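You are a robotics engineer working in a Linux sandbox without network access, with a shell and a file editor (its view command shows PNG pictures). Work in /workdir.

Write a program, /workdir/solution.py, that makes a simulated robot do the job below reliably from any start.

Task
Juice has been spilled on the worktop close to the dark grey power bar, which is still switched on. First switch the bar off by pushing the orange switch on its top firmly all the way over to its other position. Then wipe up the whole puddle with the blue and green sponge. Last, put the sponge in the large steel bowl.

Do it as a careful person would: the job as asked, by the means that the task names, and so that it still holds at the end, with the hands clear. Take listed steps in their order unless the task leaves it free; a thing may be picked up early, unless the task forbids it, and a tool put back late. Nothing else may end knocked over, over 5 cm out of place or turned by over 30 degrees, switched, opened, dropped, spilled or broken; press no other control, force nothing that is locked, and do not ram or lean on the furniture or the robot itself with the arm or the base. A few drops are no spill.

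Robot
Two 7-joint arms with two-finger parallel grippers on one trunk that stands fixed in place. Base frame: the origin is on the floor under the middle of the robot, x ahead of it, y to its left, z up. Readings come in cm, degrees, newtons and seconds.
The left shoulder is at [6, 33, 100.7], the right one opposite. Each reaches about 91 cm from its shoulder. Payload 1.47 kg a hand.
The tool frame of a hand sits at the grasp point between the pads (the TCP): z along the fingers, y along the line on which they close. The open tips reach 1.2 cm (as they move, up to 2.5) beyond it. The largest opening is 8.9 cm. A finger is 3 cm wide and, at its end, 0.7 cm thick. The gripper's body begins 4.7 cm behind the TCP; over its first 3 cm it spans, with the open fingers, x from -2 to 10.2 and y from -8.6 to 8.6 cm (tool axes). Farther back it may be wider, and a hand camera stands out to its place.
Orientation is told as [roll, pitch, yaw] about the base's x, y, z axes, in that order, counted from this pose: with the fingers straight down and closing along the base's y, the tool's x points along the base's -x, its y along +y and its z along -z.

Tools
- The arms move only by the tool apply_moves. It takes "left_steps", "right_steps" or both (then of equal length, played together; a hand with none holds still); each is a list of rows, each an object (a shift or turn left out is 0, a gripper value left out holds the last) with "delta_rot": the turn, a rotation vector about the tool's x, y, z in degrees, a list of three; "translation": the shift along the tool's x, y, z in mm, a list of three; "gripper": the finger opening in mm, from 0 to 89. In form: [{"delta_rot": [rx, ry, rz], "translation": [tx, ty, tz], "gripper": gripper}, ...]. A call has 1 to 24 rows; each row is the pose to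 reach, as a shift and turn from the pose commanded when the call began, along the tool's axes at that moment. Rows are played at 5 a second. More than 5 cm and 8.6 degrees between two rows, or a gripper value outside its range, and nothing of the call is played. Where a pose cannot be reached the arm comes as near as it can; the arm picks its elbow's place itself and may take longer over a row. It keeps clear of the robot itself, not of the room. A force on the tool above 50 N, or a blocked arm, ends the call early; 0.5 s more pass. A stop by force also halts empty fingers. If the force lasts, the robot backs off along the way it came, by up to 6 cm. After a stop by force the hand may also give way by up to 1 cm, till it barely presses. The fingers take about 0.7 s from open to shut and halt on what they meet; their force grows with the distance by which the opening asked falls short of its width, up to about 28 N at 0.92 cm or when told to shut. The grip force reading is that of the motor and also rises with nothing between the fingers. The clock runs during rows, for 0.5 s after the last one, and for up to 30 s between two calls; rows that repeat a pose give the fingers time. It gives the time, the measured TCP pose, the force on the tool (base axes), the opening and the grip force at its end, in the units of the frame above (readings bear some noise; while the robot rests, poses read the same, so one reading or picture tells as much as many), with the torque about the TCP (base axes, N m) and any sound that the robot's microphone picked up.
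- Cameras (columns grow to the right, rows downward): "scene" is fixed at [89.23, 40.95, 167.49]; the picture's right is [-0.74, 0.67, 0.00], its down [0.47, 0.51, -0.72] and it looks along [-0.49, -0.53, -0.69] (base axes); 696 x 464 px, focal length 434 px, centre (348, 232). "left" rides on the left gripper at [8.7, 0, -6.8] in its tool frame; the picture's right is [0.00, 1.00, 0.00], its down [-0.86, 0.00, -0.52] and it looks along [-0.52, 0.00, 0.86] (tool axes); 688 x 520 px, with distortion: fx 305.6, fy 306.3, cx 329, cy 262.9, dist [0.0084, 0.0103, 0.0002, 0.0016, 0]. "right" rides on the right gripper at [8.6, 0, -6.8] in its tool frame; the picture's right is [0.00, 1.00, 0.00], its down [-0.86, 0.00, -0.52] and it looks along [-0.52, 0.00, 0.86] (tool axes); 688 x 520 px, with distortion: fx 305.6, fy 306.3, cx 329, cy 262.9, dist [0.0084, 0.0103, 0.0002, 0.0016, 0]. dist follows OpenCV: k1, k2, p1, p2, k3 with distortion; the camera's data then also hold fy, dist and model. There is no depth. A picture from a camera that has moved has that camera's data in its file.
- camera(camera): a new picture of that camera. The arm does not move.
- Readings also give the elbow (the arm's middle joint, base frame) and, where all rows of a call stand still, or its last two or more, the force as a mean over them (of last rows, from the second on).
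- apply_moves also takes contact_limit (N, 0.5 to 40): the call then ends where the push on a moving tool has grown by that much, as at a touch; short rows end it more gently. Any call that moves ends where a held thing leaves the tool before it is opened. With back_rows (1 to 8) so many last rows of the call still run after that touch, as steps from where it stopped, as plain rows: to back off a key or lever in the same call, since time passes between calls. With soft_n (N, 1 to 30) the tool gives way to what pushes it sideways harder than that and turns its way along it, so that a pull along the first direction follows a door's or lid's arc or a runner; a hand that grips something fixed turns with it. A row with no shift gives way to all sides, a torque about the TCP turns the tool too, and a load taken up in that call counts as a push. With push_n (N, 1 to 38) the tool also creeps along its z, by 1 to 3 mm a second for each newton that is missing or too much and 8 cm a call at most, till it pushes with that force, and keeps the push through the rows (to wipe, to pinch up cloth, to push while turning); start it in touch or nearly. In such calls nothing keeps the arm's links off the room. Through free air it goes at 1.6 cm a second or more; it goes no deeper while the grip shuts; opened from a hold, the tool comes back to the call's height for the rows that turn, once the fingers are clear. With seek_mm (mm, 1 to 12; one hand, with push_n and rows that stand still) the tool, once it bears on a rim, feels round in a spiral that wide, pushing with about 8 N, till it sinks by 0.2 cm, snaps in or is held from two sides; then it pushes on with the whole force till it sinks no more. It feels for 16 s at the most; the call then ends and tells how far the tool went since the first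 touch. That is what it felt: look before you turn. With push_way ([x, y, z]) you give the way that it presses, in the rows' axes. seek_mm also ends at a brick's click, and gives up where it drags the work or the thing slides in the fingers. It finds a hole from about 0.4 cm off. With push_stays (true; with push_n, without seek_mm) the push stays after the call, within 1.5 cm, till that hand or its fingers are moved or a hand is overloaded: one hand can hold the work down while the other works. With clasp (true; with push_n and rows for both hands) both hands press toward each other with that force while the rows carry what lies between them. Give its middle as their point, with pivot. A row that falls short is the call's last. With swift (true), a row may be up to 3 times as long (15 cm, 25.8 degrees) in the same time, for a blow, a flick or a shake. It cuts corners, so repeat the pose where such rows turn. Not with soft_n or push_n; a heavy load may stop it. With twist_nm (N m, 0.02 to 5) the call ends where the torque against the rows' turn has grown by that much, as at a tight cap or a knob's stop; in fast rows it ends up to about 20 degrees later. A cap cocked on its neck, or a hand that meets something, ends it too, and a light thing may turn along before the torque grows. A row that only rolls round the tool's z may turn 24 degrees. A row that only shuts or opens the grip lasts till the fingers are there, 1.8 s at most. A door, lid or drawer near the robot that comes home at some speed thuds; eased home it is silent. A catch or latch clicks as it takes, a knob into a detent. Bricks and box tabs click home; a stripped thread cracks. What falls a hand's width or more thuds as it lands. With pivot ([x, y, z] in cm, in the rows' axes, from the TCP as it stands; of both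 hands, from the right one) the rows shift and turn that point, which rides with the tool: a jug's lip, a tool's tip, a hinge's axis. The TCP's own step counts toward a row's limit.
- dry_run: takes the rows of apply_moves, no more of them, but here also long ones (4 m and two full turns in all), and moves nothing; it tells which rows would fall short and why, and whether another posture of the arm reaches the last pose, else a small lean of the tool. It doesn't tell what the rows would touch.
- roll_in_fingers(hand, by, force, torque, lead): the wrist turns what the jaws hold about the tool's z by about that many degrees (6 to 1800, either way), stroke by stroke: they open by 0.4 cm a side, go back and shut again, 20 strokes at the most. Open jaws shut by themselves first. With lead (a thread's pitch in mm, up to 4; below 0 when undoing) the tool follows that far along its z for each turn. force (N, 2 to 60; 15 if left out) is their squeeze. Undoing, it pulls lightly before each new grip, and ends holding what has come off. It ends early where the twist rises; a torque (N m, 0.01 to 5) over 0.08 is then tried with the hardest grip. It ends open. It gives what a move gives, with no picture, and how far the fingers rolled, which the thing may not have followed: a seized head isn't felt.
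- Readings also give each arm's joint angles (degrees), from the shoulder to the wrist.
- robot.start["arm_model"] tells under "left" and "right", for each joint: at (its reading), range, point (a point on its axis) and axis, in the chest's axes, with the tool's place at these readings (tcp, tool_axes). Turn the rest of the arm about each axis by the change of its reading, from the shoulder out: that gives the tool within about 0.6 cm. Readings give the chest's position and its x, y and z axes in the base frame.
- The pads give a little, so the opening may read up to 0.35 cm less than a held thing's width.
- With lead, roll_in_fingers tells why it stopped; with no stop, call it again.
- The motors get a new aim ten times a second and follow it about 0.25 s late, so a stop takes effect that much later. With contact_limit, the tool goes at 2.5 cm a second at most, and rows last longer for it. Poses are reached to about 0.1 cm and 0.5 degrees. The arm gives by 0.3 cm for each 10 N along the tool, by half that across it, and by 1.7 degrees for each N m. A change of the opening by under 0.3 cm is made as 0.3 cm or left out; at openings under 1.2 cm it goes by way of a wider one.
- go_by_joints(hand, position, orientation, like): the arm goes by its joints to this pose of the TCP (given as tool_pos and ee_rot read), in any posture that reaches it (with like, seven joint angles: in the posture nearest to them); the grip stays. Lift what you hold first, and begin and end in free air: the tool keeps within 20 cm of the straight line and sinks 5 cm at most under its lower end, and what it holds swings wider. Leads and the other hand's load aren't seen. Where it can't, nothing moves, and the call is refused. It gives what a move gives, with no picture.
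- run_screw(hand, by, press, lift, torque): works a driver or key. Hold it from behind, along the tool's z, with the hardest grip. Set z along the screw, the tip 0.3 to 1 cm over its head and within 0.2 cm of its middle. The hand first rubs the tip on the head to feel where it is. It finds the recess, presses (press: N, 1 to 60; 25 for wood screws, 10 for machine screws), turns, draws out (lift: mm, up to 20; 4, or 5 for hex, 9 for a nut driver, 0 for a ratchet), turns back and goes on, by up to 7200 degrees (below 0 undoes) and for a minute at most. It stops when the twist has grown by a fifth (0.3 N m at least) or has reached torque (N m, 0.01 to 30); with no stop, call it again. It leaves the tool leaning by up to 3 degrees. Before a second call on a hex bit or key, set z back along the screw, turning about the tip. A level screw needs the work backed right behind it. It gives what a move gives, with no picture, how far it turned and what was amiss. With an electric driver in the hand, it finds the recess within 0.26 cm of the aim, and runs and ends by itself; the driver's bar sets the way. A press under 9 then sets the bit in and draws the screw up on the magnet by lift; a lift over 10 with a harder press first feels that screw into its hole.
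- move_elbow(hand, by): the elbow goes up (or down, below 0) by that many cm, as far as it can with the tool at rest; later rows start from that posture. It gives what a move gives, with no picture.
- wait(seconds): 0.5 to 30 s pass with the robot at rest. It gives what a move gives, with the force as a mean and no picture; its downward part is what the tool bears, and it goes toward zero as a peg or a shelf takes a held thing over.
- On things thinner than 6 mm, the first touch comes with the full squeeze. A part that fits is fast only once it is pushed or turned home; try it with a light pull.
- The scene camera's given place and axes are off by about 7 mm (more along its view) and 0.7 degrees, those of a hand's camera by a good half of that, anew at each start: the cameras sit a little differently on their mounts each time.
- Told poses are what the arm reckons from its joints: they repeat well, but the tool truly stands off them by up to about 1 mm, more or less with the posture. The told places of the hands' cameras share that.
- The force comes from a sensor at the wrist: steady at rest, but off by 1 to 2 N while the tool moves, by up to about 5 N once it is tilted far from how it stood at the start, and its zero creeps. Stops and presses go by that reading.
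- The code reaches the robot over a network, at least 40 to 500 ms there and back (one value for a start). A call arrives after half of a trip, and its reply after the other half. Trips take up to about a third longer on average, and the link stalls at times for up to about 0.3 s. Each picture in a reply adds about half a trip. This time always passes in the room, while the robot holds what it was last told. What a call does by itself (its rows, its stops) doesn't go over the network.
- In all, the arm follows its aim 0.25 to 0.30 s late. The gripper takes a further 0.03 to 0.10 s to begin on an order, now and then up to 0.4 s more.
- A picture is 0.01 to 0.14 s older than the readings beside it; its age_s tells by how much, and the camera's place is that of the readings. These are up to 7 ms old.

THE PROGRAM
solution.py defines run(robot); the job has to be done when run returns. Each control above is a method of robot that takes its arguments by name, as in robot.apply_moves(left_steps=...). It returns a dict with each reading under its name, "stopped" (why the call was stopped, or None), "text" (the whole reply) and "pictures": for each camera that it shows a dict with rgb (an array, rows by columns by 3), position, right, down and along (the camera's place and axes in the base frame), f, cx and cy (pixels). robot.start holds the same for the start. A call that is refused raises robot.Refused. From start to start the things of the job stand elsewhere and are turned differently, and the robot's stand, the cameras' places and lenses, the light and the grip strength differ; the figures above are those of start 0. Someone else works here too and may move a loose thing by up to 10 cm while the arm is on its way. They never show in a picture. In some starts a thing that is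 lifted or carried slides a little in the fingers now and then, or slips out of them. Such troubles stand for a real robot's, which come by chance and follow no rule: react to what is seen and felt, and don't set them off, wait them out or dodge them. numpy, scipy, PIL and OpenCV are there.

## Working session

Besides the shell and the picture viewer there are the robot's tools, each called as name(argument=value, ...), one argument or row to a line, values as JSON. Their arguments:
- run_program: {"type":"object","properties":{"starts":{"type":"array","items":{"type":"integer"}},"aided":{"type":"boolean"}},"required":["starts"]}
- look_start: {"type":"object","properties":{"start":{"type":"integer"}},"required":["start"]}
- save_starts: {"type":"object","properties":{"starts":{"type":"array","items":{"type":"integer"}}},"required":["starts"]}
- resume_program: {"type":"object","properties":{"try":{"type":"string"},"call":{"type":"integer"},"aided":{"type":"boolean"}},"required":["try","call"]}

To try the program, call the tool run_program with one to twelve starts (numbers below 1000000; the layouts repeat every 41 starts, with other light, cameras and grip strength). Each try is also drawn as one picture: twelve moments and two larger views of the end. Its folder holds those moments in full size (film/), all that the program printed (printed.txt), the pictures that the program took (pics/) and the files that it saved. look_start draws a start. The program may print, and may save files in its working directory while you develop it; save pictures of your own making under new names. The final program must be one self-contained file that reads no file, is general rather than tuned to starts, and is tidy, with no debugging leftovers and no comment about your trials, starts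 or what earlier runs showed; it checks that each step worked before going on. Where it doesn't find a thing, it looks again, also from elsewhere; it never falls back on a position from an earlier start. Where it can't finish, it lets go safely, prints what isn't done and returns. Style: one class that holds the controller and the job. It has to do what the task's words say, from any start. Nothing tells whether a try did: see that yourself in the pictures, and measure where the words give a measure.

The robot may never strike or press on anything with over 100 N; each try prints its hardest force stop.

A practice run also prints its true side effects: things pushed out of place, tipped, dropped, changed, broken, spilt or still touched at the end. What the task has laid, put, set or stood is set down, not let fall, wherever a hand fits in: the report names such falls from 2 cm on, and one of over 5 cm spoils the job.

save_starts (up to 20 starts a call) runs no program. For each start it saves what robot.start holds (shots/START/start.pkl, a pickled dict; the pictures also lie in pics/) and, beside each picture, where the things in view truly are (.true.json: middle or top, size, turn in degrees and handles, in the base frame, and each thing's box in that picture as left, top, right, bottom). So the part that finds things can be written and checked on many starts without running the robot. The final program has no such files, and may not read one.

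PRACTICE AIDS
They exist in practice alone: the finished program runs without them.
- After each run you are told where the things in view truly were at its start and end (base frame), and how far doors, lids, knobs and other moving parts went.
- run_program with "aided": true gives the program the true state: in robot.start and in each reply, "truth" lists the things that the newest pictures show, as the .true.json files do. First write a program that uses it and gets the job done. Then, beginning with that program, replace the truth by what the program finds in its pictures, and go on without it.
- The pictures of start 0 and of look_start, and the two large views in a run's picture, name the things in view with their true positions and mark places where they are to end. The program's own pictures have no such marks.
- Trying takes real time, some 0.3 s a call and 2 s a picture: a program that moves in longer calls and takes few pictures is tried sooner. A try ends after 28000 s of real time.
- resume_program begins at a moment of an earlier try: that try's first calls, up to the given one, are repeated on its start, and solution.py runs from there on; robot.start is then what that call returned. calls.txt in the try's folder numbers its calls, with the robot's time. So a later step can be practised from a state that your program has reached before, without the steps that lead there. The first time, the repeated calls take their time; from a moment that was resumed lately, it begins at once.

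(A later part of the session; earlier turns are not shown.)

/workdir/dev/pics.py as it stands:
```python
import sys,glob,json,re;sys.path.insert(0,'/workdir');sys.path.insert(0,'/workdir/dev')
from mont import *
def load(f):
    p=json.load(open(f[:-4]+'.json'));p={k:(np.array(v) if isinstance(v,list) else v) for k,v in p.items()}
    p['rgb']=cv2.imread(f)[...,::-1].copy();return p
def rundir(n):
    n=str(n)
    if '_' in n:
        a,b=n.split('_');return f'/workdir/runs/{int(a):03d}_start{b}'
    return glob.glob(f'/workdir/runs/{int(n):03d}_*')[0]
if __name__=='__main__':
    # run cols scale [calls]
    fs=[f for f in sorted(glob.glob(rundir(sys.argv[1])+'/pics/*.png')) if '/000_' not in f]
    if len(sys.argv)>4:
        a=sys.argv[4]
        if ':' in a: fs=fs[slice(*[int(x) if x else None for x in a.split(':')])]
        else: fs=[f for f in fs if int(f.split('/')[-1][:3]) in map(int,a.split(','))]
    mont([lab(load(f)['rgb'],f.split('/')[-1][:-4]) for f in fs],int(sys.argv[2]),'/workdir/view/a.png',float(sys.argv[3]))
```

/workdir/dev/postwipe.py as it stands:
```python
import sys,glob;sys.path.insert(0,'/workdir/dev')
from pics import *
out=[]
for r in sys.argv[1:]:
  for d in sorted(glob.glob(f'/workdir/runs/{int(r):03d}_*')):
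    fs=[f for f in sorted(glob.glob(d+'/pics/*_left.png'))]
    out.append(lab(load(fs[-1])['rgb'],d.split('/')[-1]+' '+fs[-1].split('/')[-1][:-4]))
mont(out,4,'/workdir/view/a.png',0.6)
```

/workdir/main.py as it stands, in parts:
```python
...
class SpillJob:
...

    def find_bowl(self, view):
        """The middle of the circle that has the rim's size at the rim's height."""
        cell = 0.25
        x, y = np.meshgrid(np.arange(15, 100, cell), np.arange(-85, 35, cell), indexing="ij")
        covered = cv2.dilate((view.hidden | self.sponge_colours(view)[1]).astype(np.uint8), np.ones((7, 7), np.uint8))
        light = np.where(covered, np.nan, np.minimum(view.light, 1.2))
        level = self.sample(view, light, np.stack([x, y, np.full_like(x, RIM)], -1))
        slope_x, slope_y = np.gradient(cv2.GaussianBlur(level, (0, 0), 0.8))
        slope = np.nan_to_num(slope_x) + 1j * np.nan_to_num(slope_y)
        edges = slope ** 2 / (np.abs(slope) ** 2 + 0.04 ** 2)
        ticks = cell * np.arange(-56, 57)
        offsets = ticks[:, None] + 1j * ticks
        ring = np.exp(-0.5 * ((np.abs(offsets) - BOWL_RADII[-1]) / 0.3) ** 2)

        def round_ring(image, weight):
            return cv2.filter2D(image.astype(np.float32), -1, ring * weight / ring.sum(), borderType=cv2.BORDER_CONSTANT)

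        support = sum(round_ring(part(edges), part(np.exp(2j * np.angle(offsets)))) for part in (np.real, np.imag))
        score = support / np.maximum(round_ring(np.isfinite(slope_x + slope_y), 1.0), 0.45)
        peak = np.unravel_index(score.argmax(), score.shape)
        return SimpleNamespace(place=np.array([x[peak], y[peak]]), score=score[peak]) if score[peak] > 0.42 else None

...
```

View /workdir/view/a.png

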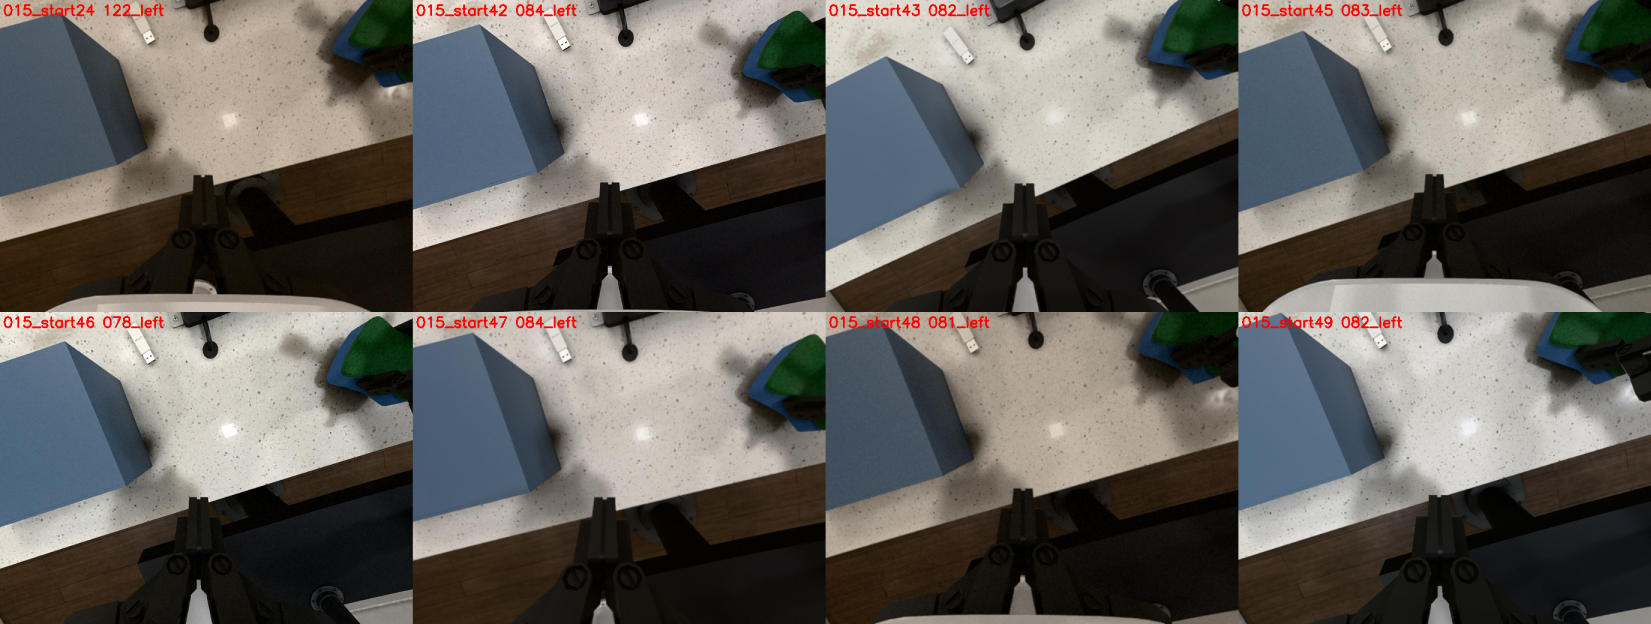

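run_program(
  starts=[51,52,53,54,55,56,57,58,59,60,62,63],
)

```text
start 51: the program ran to its end; ended at 151 s after 84 calls; force stops 0; side effects: none; picture: runs/016_start51/film.png
truly, at the start (base frame, cm): power bar switch middle [65.3, 15.3, 93.9], slid to 1.0 (shut 0.0, open 1.0); sponge middle [48.9, -7.9, 91.6]; steel mixing bowl middle [54.7, -30.6, 96.2], turned 174.0 degrees; cards drawer middle [53.5, 32.7, 97.5], slid to 0.0 (shut 0.0, open 10.0); headers drawer middle [53.5, 32.7, 92.0], slid to 0.0 (shut 0.0, open 10.0); boards drawer middle [53.5, 41.0, 97.5], slid to 0.0 (shut 0.0, open 10.0); parts chest middle [53.0, 41.0, 95.6], turned 90.0 degrees; system master stick middle [62.6, 23.7, 90.4], turned 102.0 degrees; heat sinks drawer middle [53.5, 41.0, 92.0], slid to 0.0 (shut 0.0, open 10.0)
truly, at the end (base frame, cm): power bar switch middle [65.3, 14.3, 93.9], slid to -0.0 (shut 0.0, open 1.0); sponge middle [54.3, -31.0, 92.0]; steel mixing bowl middle [54.7, -30.6, 96.2], turned 174.0 degrees; boards drawer middle [53.5, 41.0, 97.5], slid to 0.0 (shut 0.0, open 10.0); cards drawer middle [53.5, 32.7, 97.5], slid to 0.0 (shut 0.0, open 10.0); parts chest middle [53.0, 41.0, 95.6], turned 90.0 degrees; cells drawer middle [53.5, 49.3, 97.5], slid to 0.0 (shut 0.0, open 10.0); heat sinks drawer middle [53.5, 41.0, 92.0], slid to 0.0 (shut 0.0, open 10.0); headers drawer middle [53.5, 32.7, 92.0], slid to 0.0 (shut 0.0, open 10.0); system master stick middle [62.6, 23.7, 90.4], turned 102.0 degrees; small monitor middle [70.7, -56.6, 95.0], turned 93.0 degrees; fan rotor middle [73.4, 58.3, 96.0], turned to -0.0 degrees (shut -10000000.0, open 10000000.0); fume fan middle [74.0, 58.0, 95.3], turned 65.0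 degrees; pin header middle [79.2, -45.7, 90.3], turned 96.0 degrees; cell charger middle [80.0, 34.5, 91.1], turned 90.0 degrees; socket header middle [79.4, -46.8, 90.3], turned 96.0 degrees
truly, parts that move: power bar switch slides from 0 (shut) to 10 (open) mm: 10 at the start, -0 to 10 on the way, -0 at the end; cards drawer slides from 0 (shut) to 100 (open) mm: 0 at the start, 0 to 0 on the way, 0 at the end; headers drawer slides from 0 (shut) to 100 (open) mm: 0 at the start, 0 to 0 on the way, 0 at the end; boards drawer slides from 0 (shut) to 100 (open) mm: 0 at the start, 0 to 0 on the way, 0 at the end; heat sinks drawer slides from 0 (shut) to 100 (open) mm: 0 at the start, 0 to 0 on the way, 0 at the end; cells drawer slides from 0 (shut) to 100 (open) mm: 0 at the start, 0 to 0 on the way, 0 at the end; write button slides from 0 (shut) to 1 (open) mm: -0 at the start, -0 to -0 on the way, -0 at the end; back charger bay spring slides from 0 (shut) to 2 (open) mm: -0 at the start, -0 to -0 on the way, -0 at the end
The job is done.

start 52: the program ran to its end; ended at 136 s after 83 calls; force stops 0; side effects: none; picture: runs/016_start52/film.png
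truly, at the start (base frame, cm): power bar switch middle [65.3, 15.3, 93.9], slid to 1.0 (shut 0.0, open 1.0); sponge middle [54.7, 2.1, 91.6]; steel mixing bowl middle [50.5, -28.3, 96.2], turned 11.0 degrees; parts chest middle [53.0, 41.0, 95.6], turned 90.0 degrees
truly, at the end (base frame, cm): power bar switch middle [65.3, 14.3, 93.9], slid to -0.0 (shut 0.0, open 1.0); sponge middle [51.0, -27.8, 92.1]; steel mixing bowl middle [50.5, -28.3, 96.2], turned 11.0 degrees; cards drawer middle [53.5, 32.7, 97.5], slid to 0.0 (shut 0.0, open 10.0); parts chest middle [53.0, 41.0, 95.6], turned 90.0 degrees; system master stick middle [62.6, 23.8, 90.4], turned 102.0 degrees; small monitor middle [70.7, -56.6, 95.0], turned 93.0 degrees; monitor stand middle [70.1, -57.2, 93.4], turned 93.0 degrees; pin header middle [79.2, -43.3, 90.3], turned 96.0 degrees
truly, parts that move: power bar switch slides from 0 (shut) to 10 (open) mm: 10 at the start, -0 to 10 on the way, -0 at the end; cards drawer slides from 0 (shut) to 100 (open) mm: 0 at the start, 0 to 0 on the way, 0 at the end; headers drawer slides from 0 (shut) to 100 (open) mm: 0 at the start, 0 to 0 on the way, 0 at the end; write button slides from 0 (shut) to 1 (open) mm: -0 at the start, -0 to -0 on the way, -0 at the end; boards drawer slides from 0 (shut) to 100 (open) mm: 0 at the start, 0 to 0 on the way, 0 at the end; heat sinks drawer slides from 0 (shut) to 100 (open) mm: 0 at the start, 0 to 0 on the way, 0 at the end; back charger bay spring slides from 0 (shut) to 2 (open) mm: -0 at the start, -0 to -0 on the way, -0 at the end; front charger bay spring slides from 0 (shut) to 2 (open) mm: -0 at the start, -0 to -0 on the way, -0 at the end
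The job is done.

start 53: the program ran to its end; ended at 127 s after 81 calls; force stops 0; side effects: none; picture: runs/016_start53/film.png
truly, at the start (base frame, cm): power bar switch middle [65.3, 20.3, 93.9], slid to 1.0 (shut 0.0, open 1.0); sponge middle [47.0, 4.9, 91.6]; steel mixing bowl middle [54.1, -26.5, 96.2], turned -172.0 degrees
truly, at the end (base frame, cm): power bar switch middle [65.3, 19.3, 93.9], slid to 0.0 (shut 0.0, open 1.0); sponge middle [53.7, -26.2, 92.0]; steel mixing bowl middle [54.1, -26.5, 96.2], turned -172.0 degrees; cards drawer middle [53.5, 37.7, 97.5], slid to 0.0 (shut 0.0, open 10.0); boards drawer middle [53.5, 46.0, 97.5], slid to 0.0 (shut 0.0, open 10.0); parts chest middle [53.0, 46.0, 95.6], turned 90.0 degrees; cells drawer middle [53.5, 54.3, 97.5], slid to 0.0 (shut 0.0, open 10.0); headers drawer middle [53.5, 37.7, 92.0], slid to 0.0 (shut 0.0, open 10.0); heat sinks drawer middle [53.5, 46.0, 92.0], slid to 0.0 (shut 0.0, open 10.0); sticks drawer middle [53.5, 54.3, 92.0], slid to 0.0 (shut 0.0, open 10.0); system master stick middle [62.6, 28.7, 90.4], turned 102.0 degrees; small monitor middle [70.7, -51.6, 95.0], turned 93.0 degrees; fan rotor middle [73.4, 63.3, 96.0], turned to -0.0 degrees (shut -10000000.0, open 10000000.0); black wide plug middle [69.3, 14.0, 91.2], turned 90.0 degrees; card writer middle [78.5, 30.0, 91.0], turned 90.0 degrees; fume fan middle [74.0, 63.0, 95.3], turned 65.0 degrees
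truly, parts that move: power bar switch slides from 0 (shut) to 10 (open) mm: 10 at the start, -0 to 10 on the way, 0 at the end; cards drawer slides from 0 (shut) to 100 (open) mm: 0 at the start, 0 to 0 on the way, 0 at the end; headers drawer slides from 0 (shut) to 100 (open) mm: 0 at the start, 0 to 0 on the way, 0 at the end; boards drawer slides from 0 (shut) to 100 (open) mm: 0 at the start, 0 to 0 on the way, 0 at the end; heat sinks drawer slides from 0 (shut) to 100 (open) mm: 0 at the start, 0 to 0 on the way, 0 at the end; cells drawer slides from 0 (shut) to 100 (open) mm: 0 at the start, 0 to 0 on the way, 0 at the end; sticks drawer slides from 0 (shut) to 100 (open) mm: 0 at the start, 0 to 0 on the way, 0 at the end; write button slides from 0 (shut) to 1 (open) mm: -0 at the start, -0 to -0 on the way, -0 at the end
The job is done.

start 54: the program ran to its end; ended at 143 s after 94 calls; force stops 0; side effects: none; picture: runs/016_start54/film.png
truly, at the start (base frame, cm): power bar switch middle [60.3, 15.3, 93.9], slid to 1.0 (shut 0.0, open 1.0); sponge middle [53.4, 0.6, 91.6]; steel mixing bowl middle [49.5, -26.5, 96.2], turned 166.0 degrees; cards drawer middle [48.5, 32.7, 97.5], slid to 0.0 (shut 0.0, open 10.0); boards drawer middle [48.5, 41.0, 97.5], slid to 0.0 (shut 0.0, open 10.0); headers drawer middle [48.5, 32.7, 92.0], slid to 0.0 (shut 0.0, open 10.0); parts chest middle [48.0, 41.0, 95.6], turned 90.0 degrees; system master stick middle [57.6, 23.7, 90.4], turned 102.0 degrees; heat sinks drawer middle [48.5, 41.0, 92.0], slid to 0.0 (shut 0.0, open 10.0); cells drawer middle [48.5, 49.3, 97.5], slid to 0.0 (shut 0.0, open 10.0)
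truly, at the end (base frame, cm): power bar switch middle [60.3, 14.3, 93.9], slid to -0.0 (shut 0.0, open 1.0); sponge middle [50.0, -27.1, 92.1]; steel mixing bowl middle [49.5, -26.5, 96.2], turned 166.0 degrees; boards drawer middle [48.5, 41.0, 97.5], slid to 0.0 (shut 0.0, open 10.0); cards drawer middle [48.5, 32.7, 97.5], slid to 0.0 (shut 0.0, open 10.0); parts chest middle [48.0, 41.0, 95.6], turned 90.0 degrees; cells drawer middle [48.5, 49.3, 97.5], slid to 0.0 (shut 0.0, open 10.0); heat sinks drawer middle [48.5, 41.0, 92.0], slid to 0.0 (shut 0.0, open 10.0); headers drawer middle [48.5, 32.7, 92.0], slid to 0.0 (shut 0.0, open 10.0); sticks drawer middle [48.5, 49.3, 92.0], slid to 0.0 (shut 0.0, open 10.0); system master stick middle [57.6, 23.7, 90.4], turned 102.0 degrees; small monitor middle [65.7, -56.6, 95.0], turned 93.0 degrees; fan rotor middle [68.4, 58.3, 96.0], turned to -0.0 degrees (shut -10000000.0, open 10000000.0); monitor stand middle [65.1, -57.3, 93.4], turned 93.0 degrees; fume fan middle [69.0, 58.0, 95.3], turned 65.0 degrees; cell charger middle [75.0, 34.5, 91.1], turned 90.0 degrees
truly, parts that move: power bar switch slides from 0 (shut) to 10 (open) mm: 10 at the start, -0 to 10 on the way, -0 at the end; cards drawer slides from 0 (shut) to 100 (open) mm: 0 at the start, 0 to 0 on the way, 0 at the end; boards drawer slides from 0 (shut) to 100 (open) mm: 0 at the start, 0 to 0 on the way, 0 at the end; headers drawer slides from 0 (shut) to 100 (open) mm: 0 at the start, 0 to 0 on the way, 0 at the end; heat sinks drawer slides from 0 (shut) to 100 (open) mm: 0 at the start, 0 to 0 on the way, 0 at the end; cells drawer slides from 0 (shut) to 100 (open) mm: 0 at the start, 0 to 0 on the way, 0 at the end; sticks drawer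 slides from 0 (shut) to 100 (open) mm: 0 at the start, 0 to 0 on the way, 0 at the end; write button slides from 0 (shut) to 1 (open) mm: -0 at the start, -0 to -0 on the way, -0 at the end
The job is done.

start 55: the program ran to its end; ended at 130 s after 84 calls; force stops 0; side effects: none; picture: runs/016_start55/film.png
truly, at the start (base frame, cm): power bar switch middle [60.3, 15.3, 93.9], slid to 1.0 (shut 0.0, open 1.0); sponge middle [50.3, -1.9, 91.6]; steel mixing bowl middle [51.1, -25.0, 96.2], turned -1.0 degrees; cards drawer middle [48.5, 32.7, 97.5], slid to 0.0 (shut 0.0, open 10.0); white wide plug middle [64.3, 3.0, 91.2], turned 90.0 degrees; memory card middle [51.7, 31.1, 96.1], turned 85.0 degrees; memory card middle [51.7, 34.3, 96.1], turned 89.0 degrees; boards drawer middle [48.5, 41.0, 97.5], slid to 0.0 (shut 0.0, open 10.0); black wide plug middle [64.3, 9.0, 91.2], turned 90.0 degrees; headers drawer middle [48.5, 32.7, 92.0], slid to 0.0 (shut 0.0, open 10.0)
truly, at the end (base frame, cm): power bar switch middle [60.3, 14.3, 93.9], slid to 0.0 (shut 0.0, open 1.0); sponge middle [51.9, -25.4, 92.2]; steel mixing bowl middle [51.1, -25.0, 96.2], turned -1.0 degrees; boards drawer middle [48.5, 41.0, 97.5], slid to 0.0 (shut 0.0, open 10.0); cards drawer middle [48.5, 32.7, 97.5], slid to 0.0 (shut 0.0, open 10.0); parts chest middle [48.0, 41.0, 95.6], turned 90.0 degrees; red controller board middle [50.1, 39.4, 96.2], turned 93.0 degrees; memory card middle [51.7, 34.3, 96.1], turned 89.0 degrees; memory card middle [51.7, 31.1, 96.1], turned 85.0 degrees; heat sinks drawer middle [48.5, 41.0, 92.0], slid to 0.0 (shut 0.0, open 10.0); headers drawer middle [48.5, 32.7, 92.0], slid to 0.0 (shut 0.0, open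 10.0); heat sink middle [51.9, 39.4, 90.9], turned 90.0 degrees; pin header middle [50.3, 33.5, 90.8], turned 91.0 degrees; socket header middle [50.3, 31.9, 90.8], turned 89.0 degrees; system master stick middle [57.6, 23.7, 90.4], turned 102.0 degrees; small monitor middle [65.7, -56.6, 95.0], turned 93.0 degrees
truly, parts that move: power bar switch slides from 0 (shut) to 10 (open) mm: 10 at the start, -0 to 10 on the way, 0 at the end; cards drawer slides from 0 (shut) to 100 (open) mm: 0 at the start, 0 to 0 on the way, 0 at the end; boards drawer slides from 0 (shut) to 100 (open) mm: 0 at the start, 0 to 0 on the way, 0 at the end; headers drawer slides from 0 (shut) to 100 (open) mm: 0 at the start, 0 to 0 on the way, 0 at the end; write button slides from 0 (shut) to 1 (open) mm: -0 at the start, -0 to -0 on the way, -0 at the end; back charger bay spring slides from 0 (shut) to 2 (open) mm: -0 at the start, -0 to -0 on the way, -0 at the end; heat sinks drawer slides from 0 (shut) to 100 (open) mm: 0 at the start, 0 to 0 on the way, 0 at the end
The job is done.

start 56: the program ran to its end; ended at 150 s after 87 calls; force stops 0; side effects: none; picture: runs/016_start56/film.png
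truly, at the start (base frame, cm): power bar switch middle [70.3, 15.3, 93.9], slid to 1.0 (shut 0.0, open 1.0); sponge middle [47.0, -8.4, 91.6]; steel mixing bowl middle [54.8, -41.2, 96.2], turned 170.0 degrees
truly, at the end (base frame, cm): power bar switch middle [70.3, 14.3, 93.9], slid to -0.0 (shut 0.0, open 1.0); sponge middle [55.3, -41.2, 92.0]; steel mixing bowl middle [54.8, -41.2, 96.2], turned 170.0 degrees; parts chest middle [58.0, 41.0, 95.6], turned 90.0 degrees; cards drawer middle [58.5, 32.7, 97.5], slid to 0.0 (shut 0.0, open 10.0); memory card middle [61.7, 34.3, 96.1], turned 89.0 degrees; memory card middle [61.7, 31.1, 96.1], turned 85.0 degrees; headers drawer middle [58.5, 32.7, 92.0], slid to 0.0 (shut 0.0, open 10.0); pin header middle [60.3, 30.3, 90.8], turned 87.0 degrees; system master stick middle [67.6, 23.7, 90.4], turned 102.0 degrees; small monitor middle [75.7, -56.6, 95.0], turned 93.0 degrees; monitor stand middle [75.1, -57.3, 93.4], turned 93.0 degrees
truly, parts that move: power bar switch slides from 0 (shut) to 10 (open) mm: 10 at the start, -0 to 10 on the way, -0 at the end; cards drawer slides from 0 (shut) to 100 (open) mm: 0 at the start, 0 to 0 on the way, 0 at the end; headers drawer slides from 0 (shut) to 100 (open) mm: 0 at the start, 0 to 0 on the way, 0 at the end; write button slides from 0 (shut) to 1 (open) mm: -0 at the start, -0 to -0 on the way, -0 at the end; boards drawer slides from 0 (shut) to 100 (open) mm: 0 at the start, 0 to 0 on the way, 0 at the end; back charger bay spring slides from 0 (shut) to 2 (open) mm: -0 at the start, -0 to -0 on the way, -0 at the end; front charger bay spring slides from 0 (shut) to 2 (open) mm: -0 at the start, -0 to -0 on the way, -0 at the end; heat sinks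 drawer slides from 0 (shut) to 100 (open) mm: 0 at the start, 0 to 0 on the way, 0 at the end
The job is done.

start 57: the program ran to its end; ended at 142 s after 85 calls; force stops 0; side effects: none; picture: runs/016_start57/film.png
truly, at the start (base frame, cm): power bar switch middle [60.3, 15.3, 93.9], slid to 1.0 (shut 0.0, open 1.0); sponge middle [57.2, -5.1, 91.7]; steel mixing bowl middle [54.5, -28.6, 96.2], turned 62.0 degrees; cards drawer middle [48.5, 32.7, 97.5], slid to 0.0 (shut 0.0, open 10.0)
truly, at the end (base frame, cm): sponge middle [55.0, -28.7, 92.0]; steel mixing bowl middle [54.5, -28.6, 96.2], turned 62.0 degrees; boards drawer middle [48.5, 41.0, 97.5], slid to 0.0 (shut 0.0, open 10.0); cards drawer middle [48.5, 32.7, 97.5], slid to 0.0 (shut 0.0, open 10.0); parts chest middle [48.0, 41.0, 95.6], turned 90.0 degrees; cells drawer middle [48.5, 49.3, 97.5], slid to 0.0 (shut 0.0, open 10.0); heat sinks drawer middle [48.5, 41.0, 92.0], slid to 0.0 (shut 0.0, open 10.0); headers drawer middle [48.5, 32.7, 92.0], slid to 0.0 (shut 0.0, open 10.0); sticks drawer middle [48.5, 49.3, 92.0], slid to 0.0 (shut 0.0, open 10.0); system master stick middle [57.6, 23.7, 90.4], turned 102.0 degrees; small monitor middle [65.7, -56.6, 95.0], turned 93.0 degrees; fan rotor middle [68.4, 58.3, 96.0], turned to -0.0 degrees (shut -10000000.0, open 10000000.0); monitor stand middle [65.1, -57.3, 93.4], turned 93.0 degrees; fume fan middle [69.0, 58.0, 95.3], turned 65.0 degrees; cell charger middle [75.0, 34.5, 91.1], turned 90.0 degrees; pin header middle [74.2, -45.7, 90.3], turned 96.0 degrees
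truly, parts that move: power bar switch slides from 0 (shut) to 10 (open) mm: 10 at the start, -0 to 10 on the way, -0 at the end; cards drawer slides from 0 (shut) to 100 (open) mm: 0 at the start, 0 to 0 on the way, 0 at the end; headers drawer slides from 0 (shut) to 100 (open) mm: 0 at the start, 0 to 0 on the way, 0 at the end; boards drawer slides from 0 (shut) to 100 (open) mm: 0 at the start, 0 to 0 on the way, 0 at the end; heat sinks drawer slides from 0 (shut) to 100 (open) mm: 0 at the start, 0 to 0 on the way, 0 at the end; cells drawer slides from 0 (shut) to 100 (open) mm: 0 at the start, 0 to 0 on the way, 0 at the end; sticks drawer slides from 0 (shut) to 100 (open) mm: 0 at the start, 0 to 0 on the way, 0 at the end; write button slides from 0 (shut) to 1 (open) mm: -0 at the start, -0 to -0 on the way, -0 at the end
The job is done.

start 58: the program ran to its end; ended at 159 s after 84 calls; force stops 0; side effects: none; picture: runs/016_start58/film.png
truly, at the start (base frame, cm): power bar switch middle [65.3, 15.3, 93.9], slid to 1.0 (shut 0.0, open 1.0); sponge middle [46.5, -0.4, 91.6]; steel mixing bowl middle [58.0, -26.0, 96.2], turned -90.0 degrees
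truly, at the end (base frame, cm): power bar switch middle [65.3, 14.3, 93.9], slid to 0.0 (shut 0.0, open 1.0); sponge middle [58.5, -27.2, 92.4]; steel mixing bowl middle [58.0, -26.0, 96.2], turned -90.0 degrees; parts chest middle [53.0, 41.0, 95.6], turned 90.0 degrees; system master stick middle [62.6, 23.8, 90.4], turned 102.0 degrees; small monitor middle [70.7, -56.6, 95.0], turned 93.0 degrees; monitor stand middle [70.1, -57.2, 93.4], turned 93.0 degrees; pin header middle [79.2, -43.3, 90.3], turned 96.0 degrees; socket header middle [79.5, -46.8, 90.3], turned 96.0 degrees
truly, parts that move: power bar switch slides from 0 (shut) to 10 (open) mm: 10 at the start, -0 to 10 on the way, 0 at the end; cards drawer slides from 0 (shut) to 100 (open) mm: 0 at the start, 0 to 0 on the way, 0 at the end; headers drawer slides from 0 (shut) to 100 (open) mm: 0 at the start, 0 to 0 on the way, 0 at the end; boards drawer slides from 0 (shut) to 100 (open) mm: 0 at the start, 0 to 0 on the way, 0 at the end; write button slides from 0 (shut) to 1 (open) mm: -0 at the start, -0 to -0 on the way, -0 at the end; heat sinks drawer slides from 0 (shut) to 100 (open) mm: 0 at the start, 0 to 0 on the way, 0 at the end; back charger bay spring slides from 0 (shut) to 2 (open) mm: -0 at the start, -0 to -0 on the way, -0 at the end; front charger bay spring slides from 0 (shut) to 2 (open) mm: -0 at the start, -0 to -0 on the way, -0 at the end
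The job is done.

start 59: the program ran to its end; ended at 131 s after 84 calls; force stops 0; side effects: none; picture: runs/016_start59/film.png
truly, at the start (base frame, cm): power bar switch middle [65.3, 10.3, 93.9], slid to 1.0 (shut 0.0, open 1.0); sponge middle [43.1, -6.6, 91.6]; steel mixing bowl middle [52.6, -34.3, 96.2], turned -22.0 degrees; cards drawer middle [53.5, 27.7, 97.5], slid to 0.0 (shut 0.0, open 10.0)
truly, at the end (base frame, cm): power bar switch middle [65.3, 9.3, 93.9], slid to 0.0 (shut 0.0, open 1.0); sponge middle [53.5, -33.4, 92.4]; steel mixing bowl middle [52.6, -34.3, 96.2], turned -22.0 degrees; parts chest middle [53.0, 36.0, 95.6], turned 90.0 degrees; cards drawer middle [53.5, 27.7, 97.5], slid to 0.0 (shut 0.0, open 10.0); memory card middle [56.7, 29.3, 96.1], turned 89.0 degrees; memory card middle [56.7, 26.1, 96.1], turned 85.0 degrees; headers drawer middle [53.5, 27.7, 92.0], slid to 0.0 (shut 0.0, open 10.0); system master stick middle [62.6, 18.7, 90.4], turned 102.0 degrees; small monitor middle [70.7, -61.6, 95.0], turned 93.0 degrees; monitor stand middle [70.1, -62.3, 93.4], turned 93.0 degrees; pin header middle [79.2, -48.3, 90.3], turned 96.0 degrees
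truly, parts that move: power bar switch slides from 0 (shut) to 10 (open) mm: 10 at the start, -0 to 10 on the way, 0 at the end; cards drawer slides from 0 (shut) to 100 (open) mm: 0 at the start, 0 to 0 on the way, 0 at the end; headers drawer slides from 0 (shut) to 100 (open) mm: 0 at the start, 0 to 0 on the way, 0 at the end; write button slides from 0 (shut) to 1 (open) mm: -0 at the start, -0 to -0 on the way, -0 at the end; boards drawer slides from 0 (shut) to 100 (open) mm: 0 at the start, 0 to 0 on the way, 0 at the end; heat sinks drawer slides from 0 (shut) to 100 (open) mm: 0 at the start, 0 to 0 on the way, 0 at the end; back charger bay spring slides from 0 (shut) to 2 (open) mm: -0 at the start, -0 to -0 on the way, -0 at the end; front charger bay spring slides from 0 (shut) to 2 (open) mm: -0 at the start, -0 to -0 on the way, -0 at the end
The job is done.

start 60: the program ran to its end; ended at 159 s after 83 calls; force stops 0; side effects: none; picture: runs/016_start60/film.png
truly, at the start (base frame, cm): power bar switch middle [65.3, 15.3, 93.9], slid to 1.0 (shut 0.0, open 1.0); sponge middle [42.2, -1.7, 91.6]; steel mixing bowl middle [52.2, -29.6, 96.2], turned 117.0 degrees
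truly, at the end (base frame, cm): power bar switch middle [65.3, 14.3, 93.9], slid to 0.0 (shut 0.0, open 1.0); sponge middle [53.0, -29.7, 92.1]; steel mixing bowl middle [52.2, -29.6, 96.2], turned 117.0 degrees; boards drawer middle [53.5, 41.0, 97.5], slid to 0.0 (shut 0.0, open 10.0); cards drawer middle [53.5, 32.7, 97.5], slid to 0.0 (shut 0.0, open 10.0); parts chest middle [53.0, 41.0, 95.6], turned 90.0 degrees; memory card middle [56.7, 34.3, 96.1], turned 89.0 degrees; heat sinks drawer middle [53.5, 41.0, 92.0], slid to 0.0 (shut 0.0, open 10.0); headers drawer middle [53.5, 32.7, 92.0], slid to 0.0 (shut 0.0, open 10.0); system master stick middle [62.6, 23.8, 90.4], turned 102.0 degrees; small monitor middle [70.7, -56.6, 95.0], turned 93.0 degrees; monitor stand middle [70.1, -57.2, 93.4], turned 93.0 degrees; pin header middle [79.2, -43.3, 90.3], turned 96.0 degrees; socket header middle [79.5, -46.8, 90.3], turned 96.0 degrees
truly, parts that move: power bar switch slides from 0 (shut) to 10 (open) mm: 10 at the start, -0 to 10 on the way, 0 at the end; cards drawer slides from 0 (shut) to 100 (open) mm: 0 at the start, 0 to 0 on the way, 0 at the end; headers drawer slides from 0 (shut) to 100 (open) mm: 0 at the start, 0 to 0 on the way, 0 at the end; boards drawer slides from 0 (shut) to 100 (open) mm: 0 at the start, 0 to 0 on the way, 0 at the end; heat sinks drawer slides from 0 (shut) to 100 (open) mm: 0 at the start, 0 to 0 on the way, 0 at the end; write button slides from 0 (shut) to 1 (open) mm: -0 at the start, -0 to -0 on the way, -0 at the end; back charger bay spring slides from 0 (shut) to 2 (open) mm: -0 at the start, -0 to -0 on the way, -0 at the end; front charger bay spring slides from 0 (shut) to 2 (open) mm: -0 at the start,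 -0 to -0 on the way, -0 at the end
The job is done.

start 62: the program ran to its end; ended at 136 s after 85 calls; force stops 0; side effects: none; picture: runs/016_start62/film.png
truly, at the start (base frame, cm): power bar switch middle [70.3, 10.3, 93.9], slid to 1.0 (shut 0.0, open 1.0); sponge middle [69.4, -13.7, 91.6]; steel mixing bowl middle [54.4, -45.8, 96.2], turned 89.0 degrees; cards drawer middle [58.5, 27.7, 97.5], slid to 0.0 (shut 0.0, open 10.0); memory card middle [61.7, 26.1, 96.1], turned 85.0 degrees; memory card middle [61.7, 29.3, 96.1], turned 89.0 degrees; headers drawer middle [58.5, 27.7, 92.0], slid to 0.0 (shut 0.0, open 10.0); boards drawer middle [58.5, 36.0, 97.5], slid to 0.0 (shut 0.0, open 10.0); parts chest middle [58.0, 36.0, 95.6], turned 90.0 degrees; red controller board middle [60.1, 34.4, 96.2], turned 93.0 degrees; system master stick middle [67.6, 18.8, 90.4], turned 102.0 degrees; black controller board middle [60.1, 37.6, 96.2], turned 88.0 degrees
truly, at the end (base frame, cm): power bar switch middle [70.3, 9.3, 93.9], slid to -0.0 (shut 0.0, open 1.0); sponge middle [55.0, -45.2, 92.2]; steel mixing bowl middle [54.4, -45.8, 96.2], turned 89.0 degrees; boards drawer middle [58.5, 36.0, 97.5], slid to 0.0 (shut 0.0, open 10.0); parts chest middle [58.0, 36.0, 95.6], turned 90.0 degrees; black controller board middle [60.1, 37.6, 96.2], turned 88.0 degrees; red controller board middle [60.1, 34.4, 96.2], turned 93.0 degrees; cards drawer middle [58.5, 27.7, 97.5], slid to 0.0 (shut 0.0, open 10.0); heat sinks drawer middle [58.5, 36.0, 92.0], slid to 0.0 (shut 0.0, open 10.0); memory card middle [61.7, 29.3, 96.1], turned 89.0 degrees; memory card middle [61.7, 26.1, 96.1], turned 85.0 degrees; headers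 drawer middle [58.5, 27.7, 92.0], slid to 0.0 (shut 0.0, open 10.0); heat sink middle [61.9, 34.4, 90.9], turned 90.0 degrees; system master stick middle [67.6, 18.8, 90.4], turned 102.0 degrees; small monitor middle [75.7, -61.6, 95.0], turned 93.0 degrees
truly, parts that move: power bar switch slides from 0 (shut) to 10 (open) mm: 10 at the start, -0 to 10 on the way, -0 at the end; cards drawer slides from 0 (shut) to 100 (open) mm: 0 at the start, 0 to 0 on the way, 0 at the end; headers drawer slides from 0 (shut) to 100 (open) mm: 0 at the start, 0 to 0 on the way, 0 at the end; boards drawer slides from 0 (shut) to 100 (open) mm: 0 at the start, 0 to 0 on the way, 0 at the end; heat sinks drawer slides from 0 (shut) to 100 (open) mm: 0 at the start, 0 to 0 on the way, 0 at the end; write button slides from 0 (shut) to 1 (open) mm: -0 at the start, -0 to -0 on the way, -0 at the end; back charger bay spring slides from 0 (shut) to 2 (open) mm: -0 at the start, -0 to -0 on the way, -0 at the end; front charger bay spring slides from 0 (shut) to 2 (open) mm: -0 at the start, -0 to -0 on the way, -0 at the end
The job is done.

start 63: the program ran to its end; ended at 135 s after 84 calls; force stops 0; side effects: none; picture: runs/016_start63/film.png
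truly, at the start (base frame, cm): power bar switch middle [70.3, 15.3, 93.9], slid to 1.0 (shut 0.0, open 1.0); sponge middle [60.8, -0.6, 91.6]; steel mixing bowl middle [59.9, -24.9, 96.2], turned -176.0 degrees; boards drawer middle [58.5, 41.0, 97.5], slid to 0.0 (shut 0.0, open 10.0); parts chest middle [58.0, 41.0, 95.6], turned 90.0 degrees
truly, at the end (base frame, cm): power bar switch middle [70.3, 14.3, 93.9], slid to -0.0 (shut 0.0, open 1.0); sponge middle [59.3, -25.1, 92.1]; steel mixing bowl middle [59.9, -24.9, 96.2], turned -176.0 degrees; boards drawer middle [58.5, 41.0, 97.5], slid to 0.0 (shut 0.0, open 10.0); parts chest middle [58.0, 41.0, 95.6], turned 90.0 degrees; cards drawer middle [58.5, 32.7, 97.5], slid to 0.0 (shut 0.0, open 10.0); memory card middle [61.7, 31.1, 96.1], turned 85.0 degrees; headers drawer middle [58.5, 32.7, 92.0], slid to 0.0 (shut 0.0, open 10.0); system master stick middle [67.6, 23.7, 90.4], turned 102.0 degrees; small monitor middle [75.7, -56.6, 95.0], turned 93.0 degrees; monitor stand middle [75.1, -57.3, 93.4], turned 93.0 degrees
truly, parts that move: power bar switch slides from 0 (shut) to 10 (open) mm: 10 at the start, -0 to 10 on the way, -0 at the end; boards drawer slides from 0 (shut) to 100 (open) mm: 0 at the start, 0 to 0 on the way, 0 at the end; cards drawer slides from 0 (shut) to 100 (open) mm: 0 at the start, 0 to 0 on the way, 0 at the end; headers drawer slides from 0 (shut) to 100 (open) mm: 0 at the start, 0 to 0 on the way, 0 at the end; write button slides from 0 (shut) to 1 (open) mm: -0 at the start, -0 to -0 on the way, -0 at the end; back charger bay spring slides from 0 (shut) to 2 (open) mm: -0 at the start, -0 to -0 on the way, -0 at the end; front charger bay spring slides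 from 0 (shut) to 2 (open) mm: -0 at the start, -0 to -0 on the way, -0 at the end; heat sinks drawer slides from 0 (shut) to 100 (open) mm: 0 at the start, 0 to 0 on the way, 0 at the end
The job is done.
```

```bash
cd /workdir && python dev/postwipe.py 16; for d in runs/016_*; do echo $d $(grep -c '^# pick_up' $d/trace.txt) $(grep -c '^# grip_sponge' $d/trace.txt) $(grep -c '^# slide_sponge' $d/trace.txt) $(grep -c '^# rub' $d/trace.txt) $(grep -c '^# push_switch' $d/trace.txt) $(grep -ci 'slid\b\|slip\|left the tool\|thud' $d/trace.txt); done; cat runs/016_*/trace.txt runs/015_*/trace.txt | grep '^  t' | sed 's/.* E[0-9]*//' | sed 's/[0-9]\+/N/g' | sort | uniq -c
```

```text
runs/016_start51 1 1 0 1 1 0
runs/016_start52 1 1 0 1 1 0
runs/016_start53 1 1 0 1 1 0
runs/016_start54 1 1 1 1 1 0
runs/016_start55 1 1 0 1 1 0
runs/016_start56 1 1 0 1 1 0
runs/016_start57 1 1 0 1 1 0
runs/016_start58 1 1 0 1 1 0
runs/016_start59 1 1 0 1 1 0
runs/016_start60 1 1 0 1 1 0
runs/016_start62 1 1 0 1 1 0
runs/016_start63 1 1 0 1 1 0
    910 
     55  stopped in row N (left hand): TOUCH
     42  stopped in row N (right hand): TOUCH
```

View /workdir/view/a.png

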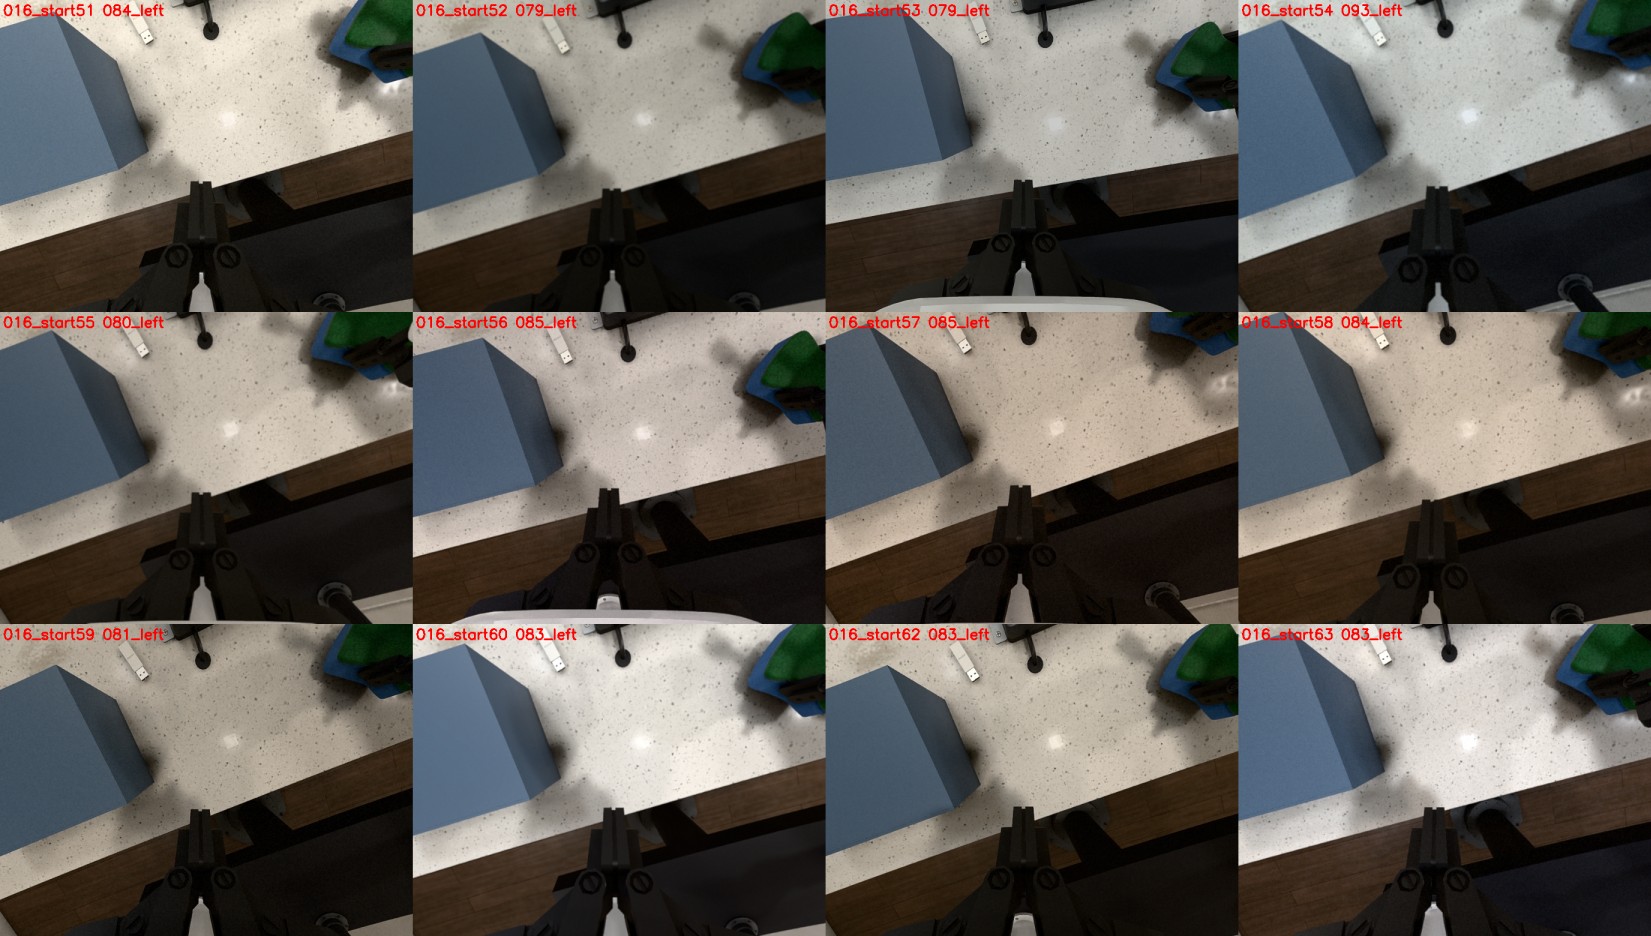

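```bash
cd /workdir && ls runs | head -20; cat dev/exp_head.py; grep -n "find_bowl" runs/015_start46/trace.txt | cut -c1-200; cat runs/01[56]_*/trace.txt | grep -c "find_bowl None"; for d in runs/01[56]_*; do echo $d $(grep -o 'find_bowl.*' $d/trace.txt | sed 's/find_bowl //; s/{place=//; s/ score=/:/; s/}//'); done
```

```text
003_start3
004_start3
005_start0
006_start3
007_start0
008_start0
009_start16
009_start17
009_start21
009_start24
009_start3
009_start9
010_start24
010_start25
010_start27
010_start3
010_start9
011_start24
012_start24
013_start24

class X(SpillJob):
    def __init__(self, robot):
        self.robot=robot; self.state=robot.wait(seconds=0.5)
        self.shoulder={'left':np.array([6,33,100.7]),'right':np.array([6,-33,100.7])}
        self.lens={'left':np.array([8.6,0,-6.8]),'right':np.array([8.6,0,-6.8])};self.aim={};self.pose={}
        for h in ('left','right'): self.take_measured_pose(h)
        self.bar = self.bowl = self.puddle = self.sponge = self.grasp = None
    def mv(self,d,step=0.3,pic=False,**k):
        self.go('right',self.pose['right']+np.r_[d,np.zeros(5-len(d))],step=step,turn=3,**k);s=self.state
        print(d,s['right_tool_pos'],s['right_ft_force'],s['right_ft_torque'],s['right_width'],s['right_gripper_force'],(s['stopped'] or '')[:50])
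        if pic: self.robot.camera(camera='right')
31:  pic scene  = find_bowl {place=[46.0,-30.0] score=0.63}
34:  pic right  = find_bowl {place=[46.5,-29.8] score=0.49}
41:  pic scene  = find_bowl {place=[46.0,-30.0] score=0.65}
52:  pic scene  = find_bowl {place=[46.0,-30.0] score=0.64}
79:  pic scene  = find_bowl {place=[46.0,-30.2] score=0.63}
81:  pic right  = find_bowl None
82:  pic scene  = find_bowl {place=[46.0,-30.0] score=0.70}
84:  pic right  = find_bowl {place=[46.5,-30.2] score=0.62}
2
runs/015_start24 [58.5,-32.2]:0.55 [59.2,-31.5]:0.65 [58.5,-30.8]:0.66 [58.5,-32.2]:0.54 [58.5,-32.2]:0.55 [58.5,-32.2]:0.54 [59.5,-30.8]:0.63
runs/015_start42 [49.8,-28.0]:0.60 [50.5,-30.8]:0.57 [50.0,-28.0]:0.47 None [49.5,-27.8]:0.65 [51.2,-30.8]:0.67
runs/015_start43 [43.5,-50.0]:0.55 [43.0,-50.8]:0.56 [43.2,-49.0]:0.50 [43.5,-48.8]:0.55 [43.5,-50.0]:0.54 [43.5,-51.5]:0.58
runs/015_start45 [48.8,-27.2]:0.57 [48.0,-27.8]:0.53 [48.8,-27.2]:0.58 [49.0,-27.2]:0.59 [48.8,-27.2]:0.58 [48.8,-28.0]:0.50
runs/015_start46 [46.0,-30.0]:0.63 [46.5,-29.8]:0.49 [46.0,-30.0]:0.65 [46.0,-30.0]:0.64 [46.0,-30.2]:0.63 None [46.0,-30.0]:0.70 [46.5,-30.2]:0.62
runs/015_start47 [54.2,-35.2]:0.67 [53.2,-36.2]:0.61 [54.2,-35.2]:0.62 [54.2,-35.2]:0.61 [54.2,-35.2]:0.65 [53.8,-36.8]:0.66
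runs/015_start48 [57.8,-24.2]:0.65 [57.2,-24.2]:0.61 [57.8,-24.2]:0.67 [57.8,-24.2]:0.69 [58.0,-24.2]:0.65 [57.2,-24.8]:0.54
runs/015_start49 [57.0,-23.0]:0.64 [57.2,-24.0]:0.63 [57.0,-23.0]:0.64 [57.0,-23.0]:0.65 [57.0,-23.0]:0.63 [57.2,-23.5]:0.76
runs/016_start51 [53.2,-29.8]:0.65 [53.8,-30.8]:0.58 [53.2,-29.8]:0.65 [53.5,-29.5]:0.64 [53.5,-29.5]:0.64 [53.8,-30.5]:0.71
runs/016_start52 [51.8,-28.0]:0.63 [50.0,-28.0]:0.63 [51.8,-28.0]:0.50 [51.8,-28.0]:0.47 [51.8,-28.0]:0.60 [50.8,-27.8]:0.64
runs/016_start53 [54.2,-26.0]:0.68 [53.5,-26.0]:0.48 [54.2,-26.0]:0.64 [54.2,-26.2]:0.67 [54.2,-26.2]:0.68 [53.5,-26.2]:0.53
runs/016_start54 [48.5,-26.0]:0.68 [48.5,-26.2]:0.58 [48.5,-26.0]:0.66 [48.5,-26.2]:0.65 [48.5,-26.2]:0.62 [48.5,-26.2]:0.68 [49.2,-27.0]:0.62
runs/016_start55 [51.8,-25.5]:0.62 [50.8,-24.8]:0.70 [51.5,-25.5]:0.62 [51.8,-25.5]:0.62 [51.5,-25.5]:0.62 [51.5,-25.2]:0.63
runs/016_start56 [56.2,-40.2]:0.66 [54.5,-40.5]:0.54 [56.2,-40.2]:0.66 [56.2,-40.2]:0.65 [56.2,-40.2]:0.65 [55.0,-41.0]:0.61
runs/016_start57 [53.8,-28.8]:0.64 [54.0,-28.2]:0.61 [53.0,-28.0]:0.60 [53.0,-28.0]:0.60 [53.0,-28.2]:0.67 [54.2,-28.8]:0.55
runs/016_start58 [58.2,-25.0]:0.54 [57.2,-26.8]:0.58 [57.8,-24.0]:0.50 [57.5,-24.0]:0.52 [57.8,-23.8]:0.58 [57.8,-27.0]:0.61
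runs/016_start59 [53.5,-35.5]:0.63 [51.8,-34.0]:0.62 [53.5,-35.5]:0.63 [53.5,-35.5]:0.63 [53.5,-35.5]:0.63 [52.8,-33.8]:0.61
runs/016_start60 [51.8,-30.2]:0.65 [51.8,-30.5]:0.57 [51.8,-30.2]:0.65 [51.8,-30.2]:0.65 [51.8,-30.2]:0.65 [52.8,-29.8]:0.63
runs/016_start62 [52.0,-44.5]:0.55 [54.2,-45.0]:0.53 [51.5,-45.5]:0.57 [52.0,-44.5]:0.54 [52.0,-44.5]:0.55 [54.5,-45.2]:0.59
runs/016_start63 [60.5,-25.0]:0.57 [59.2,-24.2]:0.52 [61.0,-26.0]:0.68 [60.5,-25.0]:0.63 [60.5,-25.0]:0.65 [59.0,-25.0]:0.52
```

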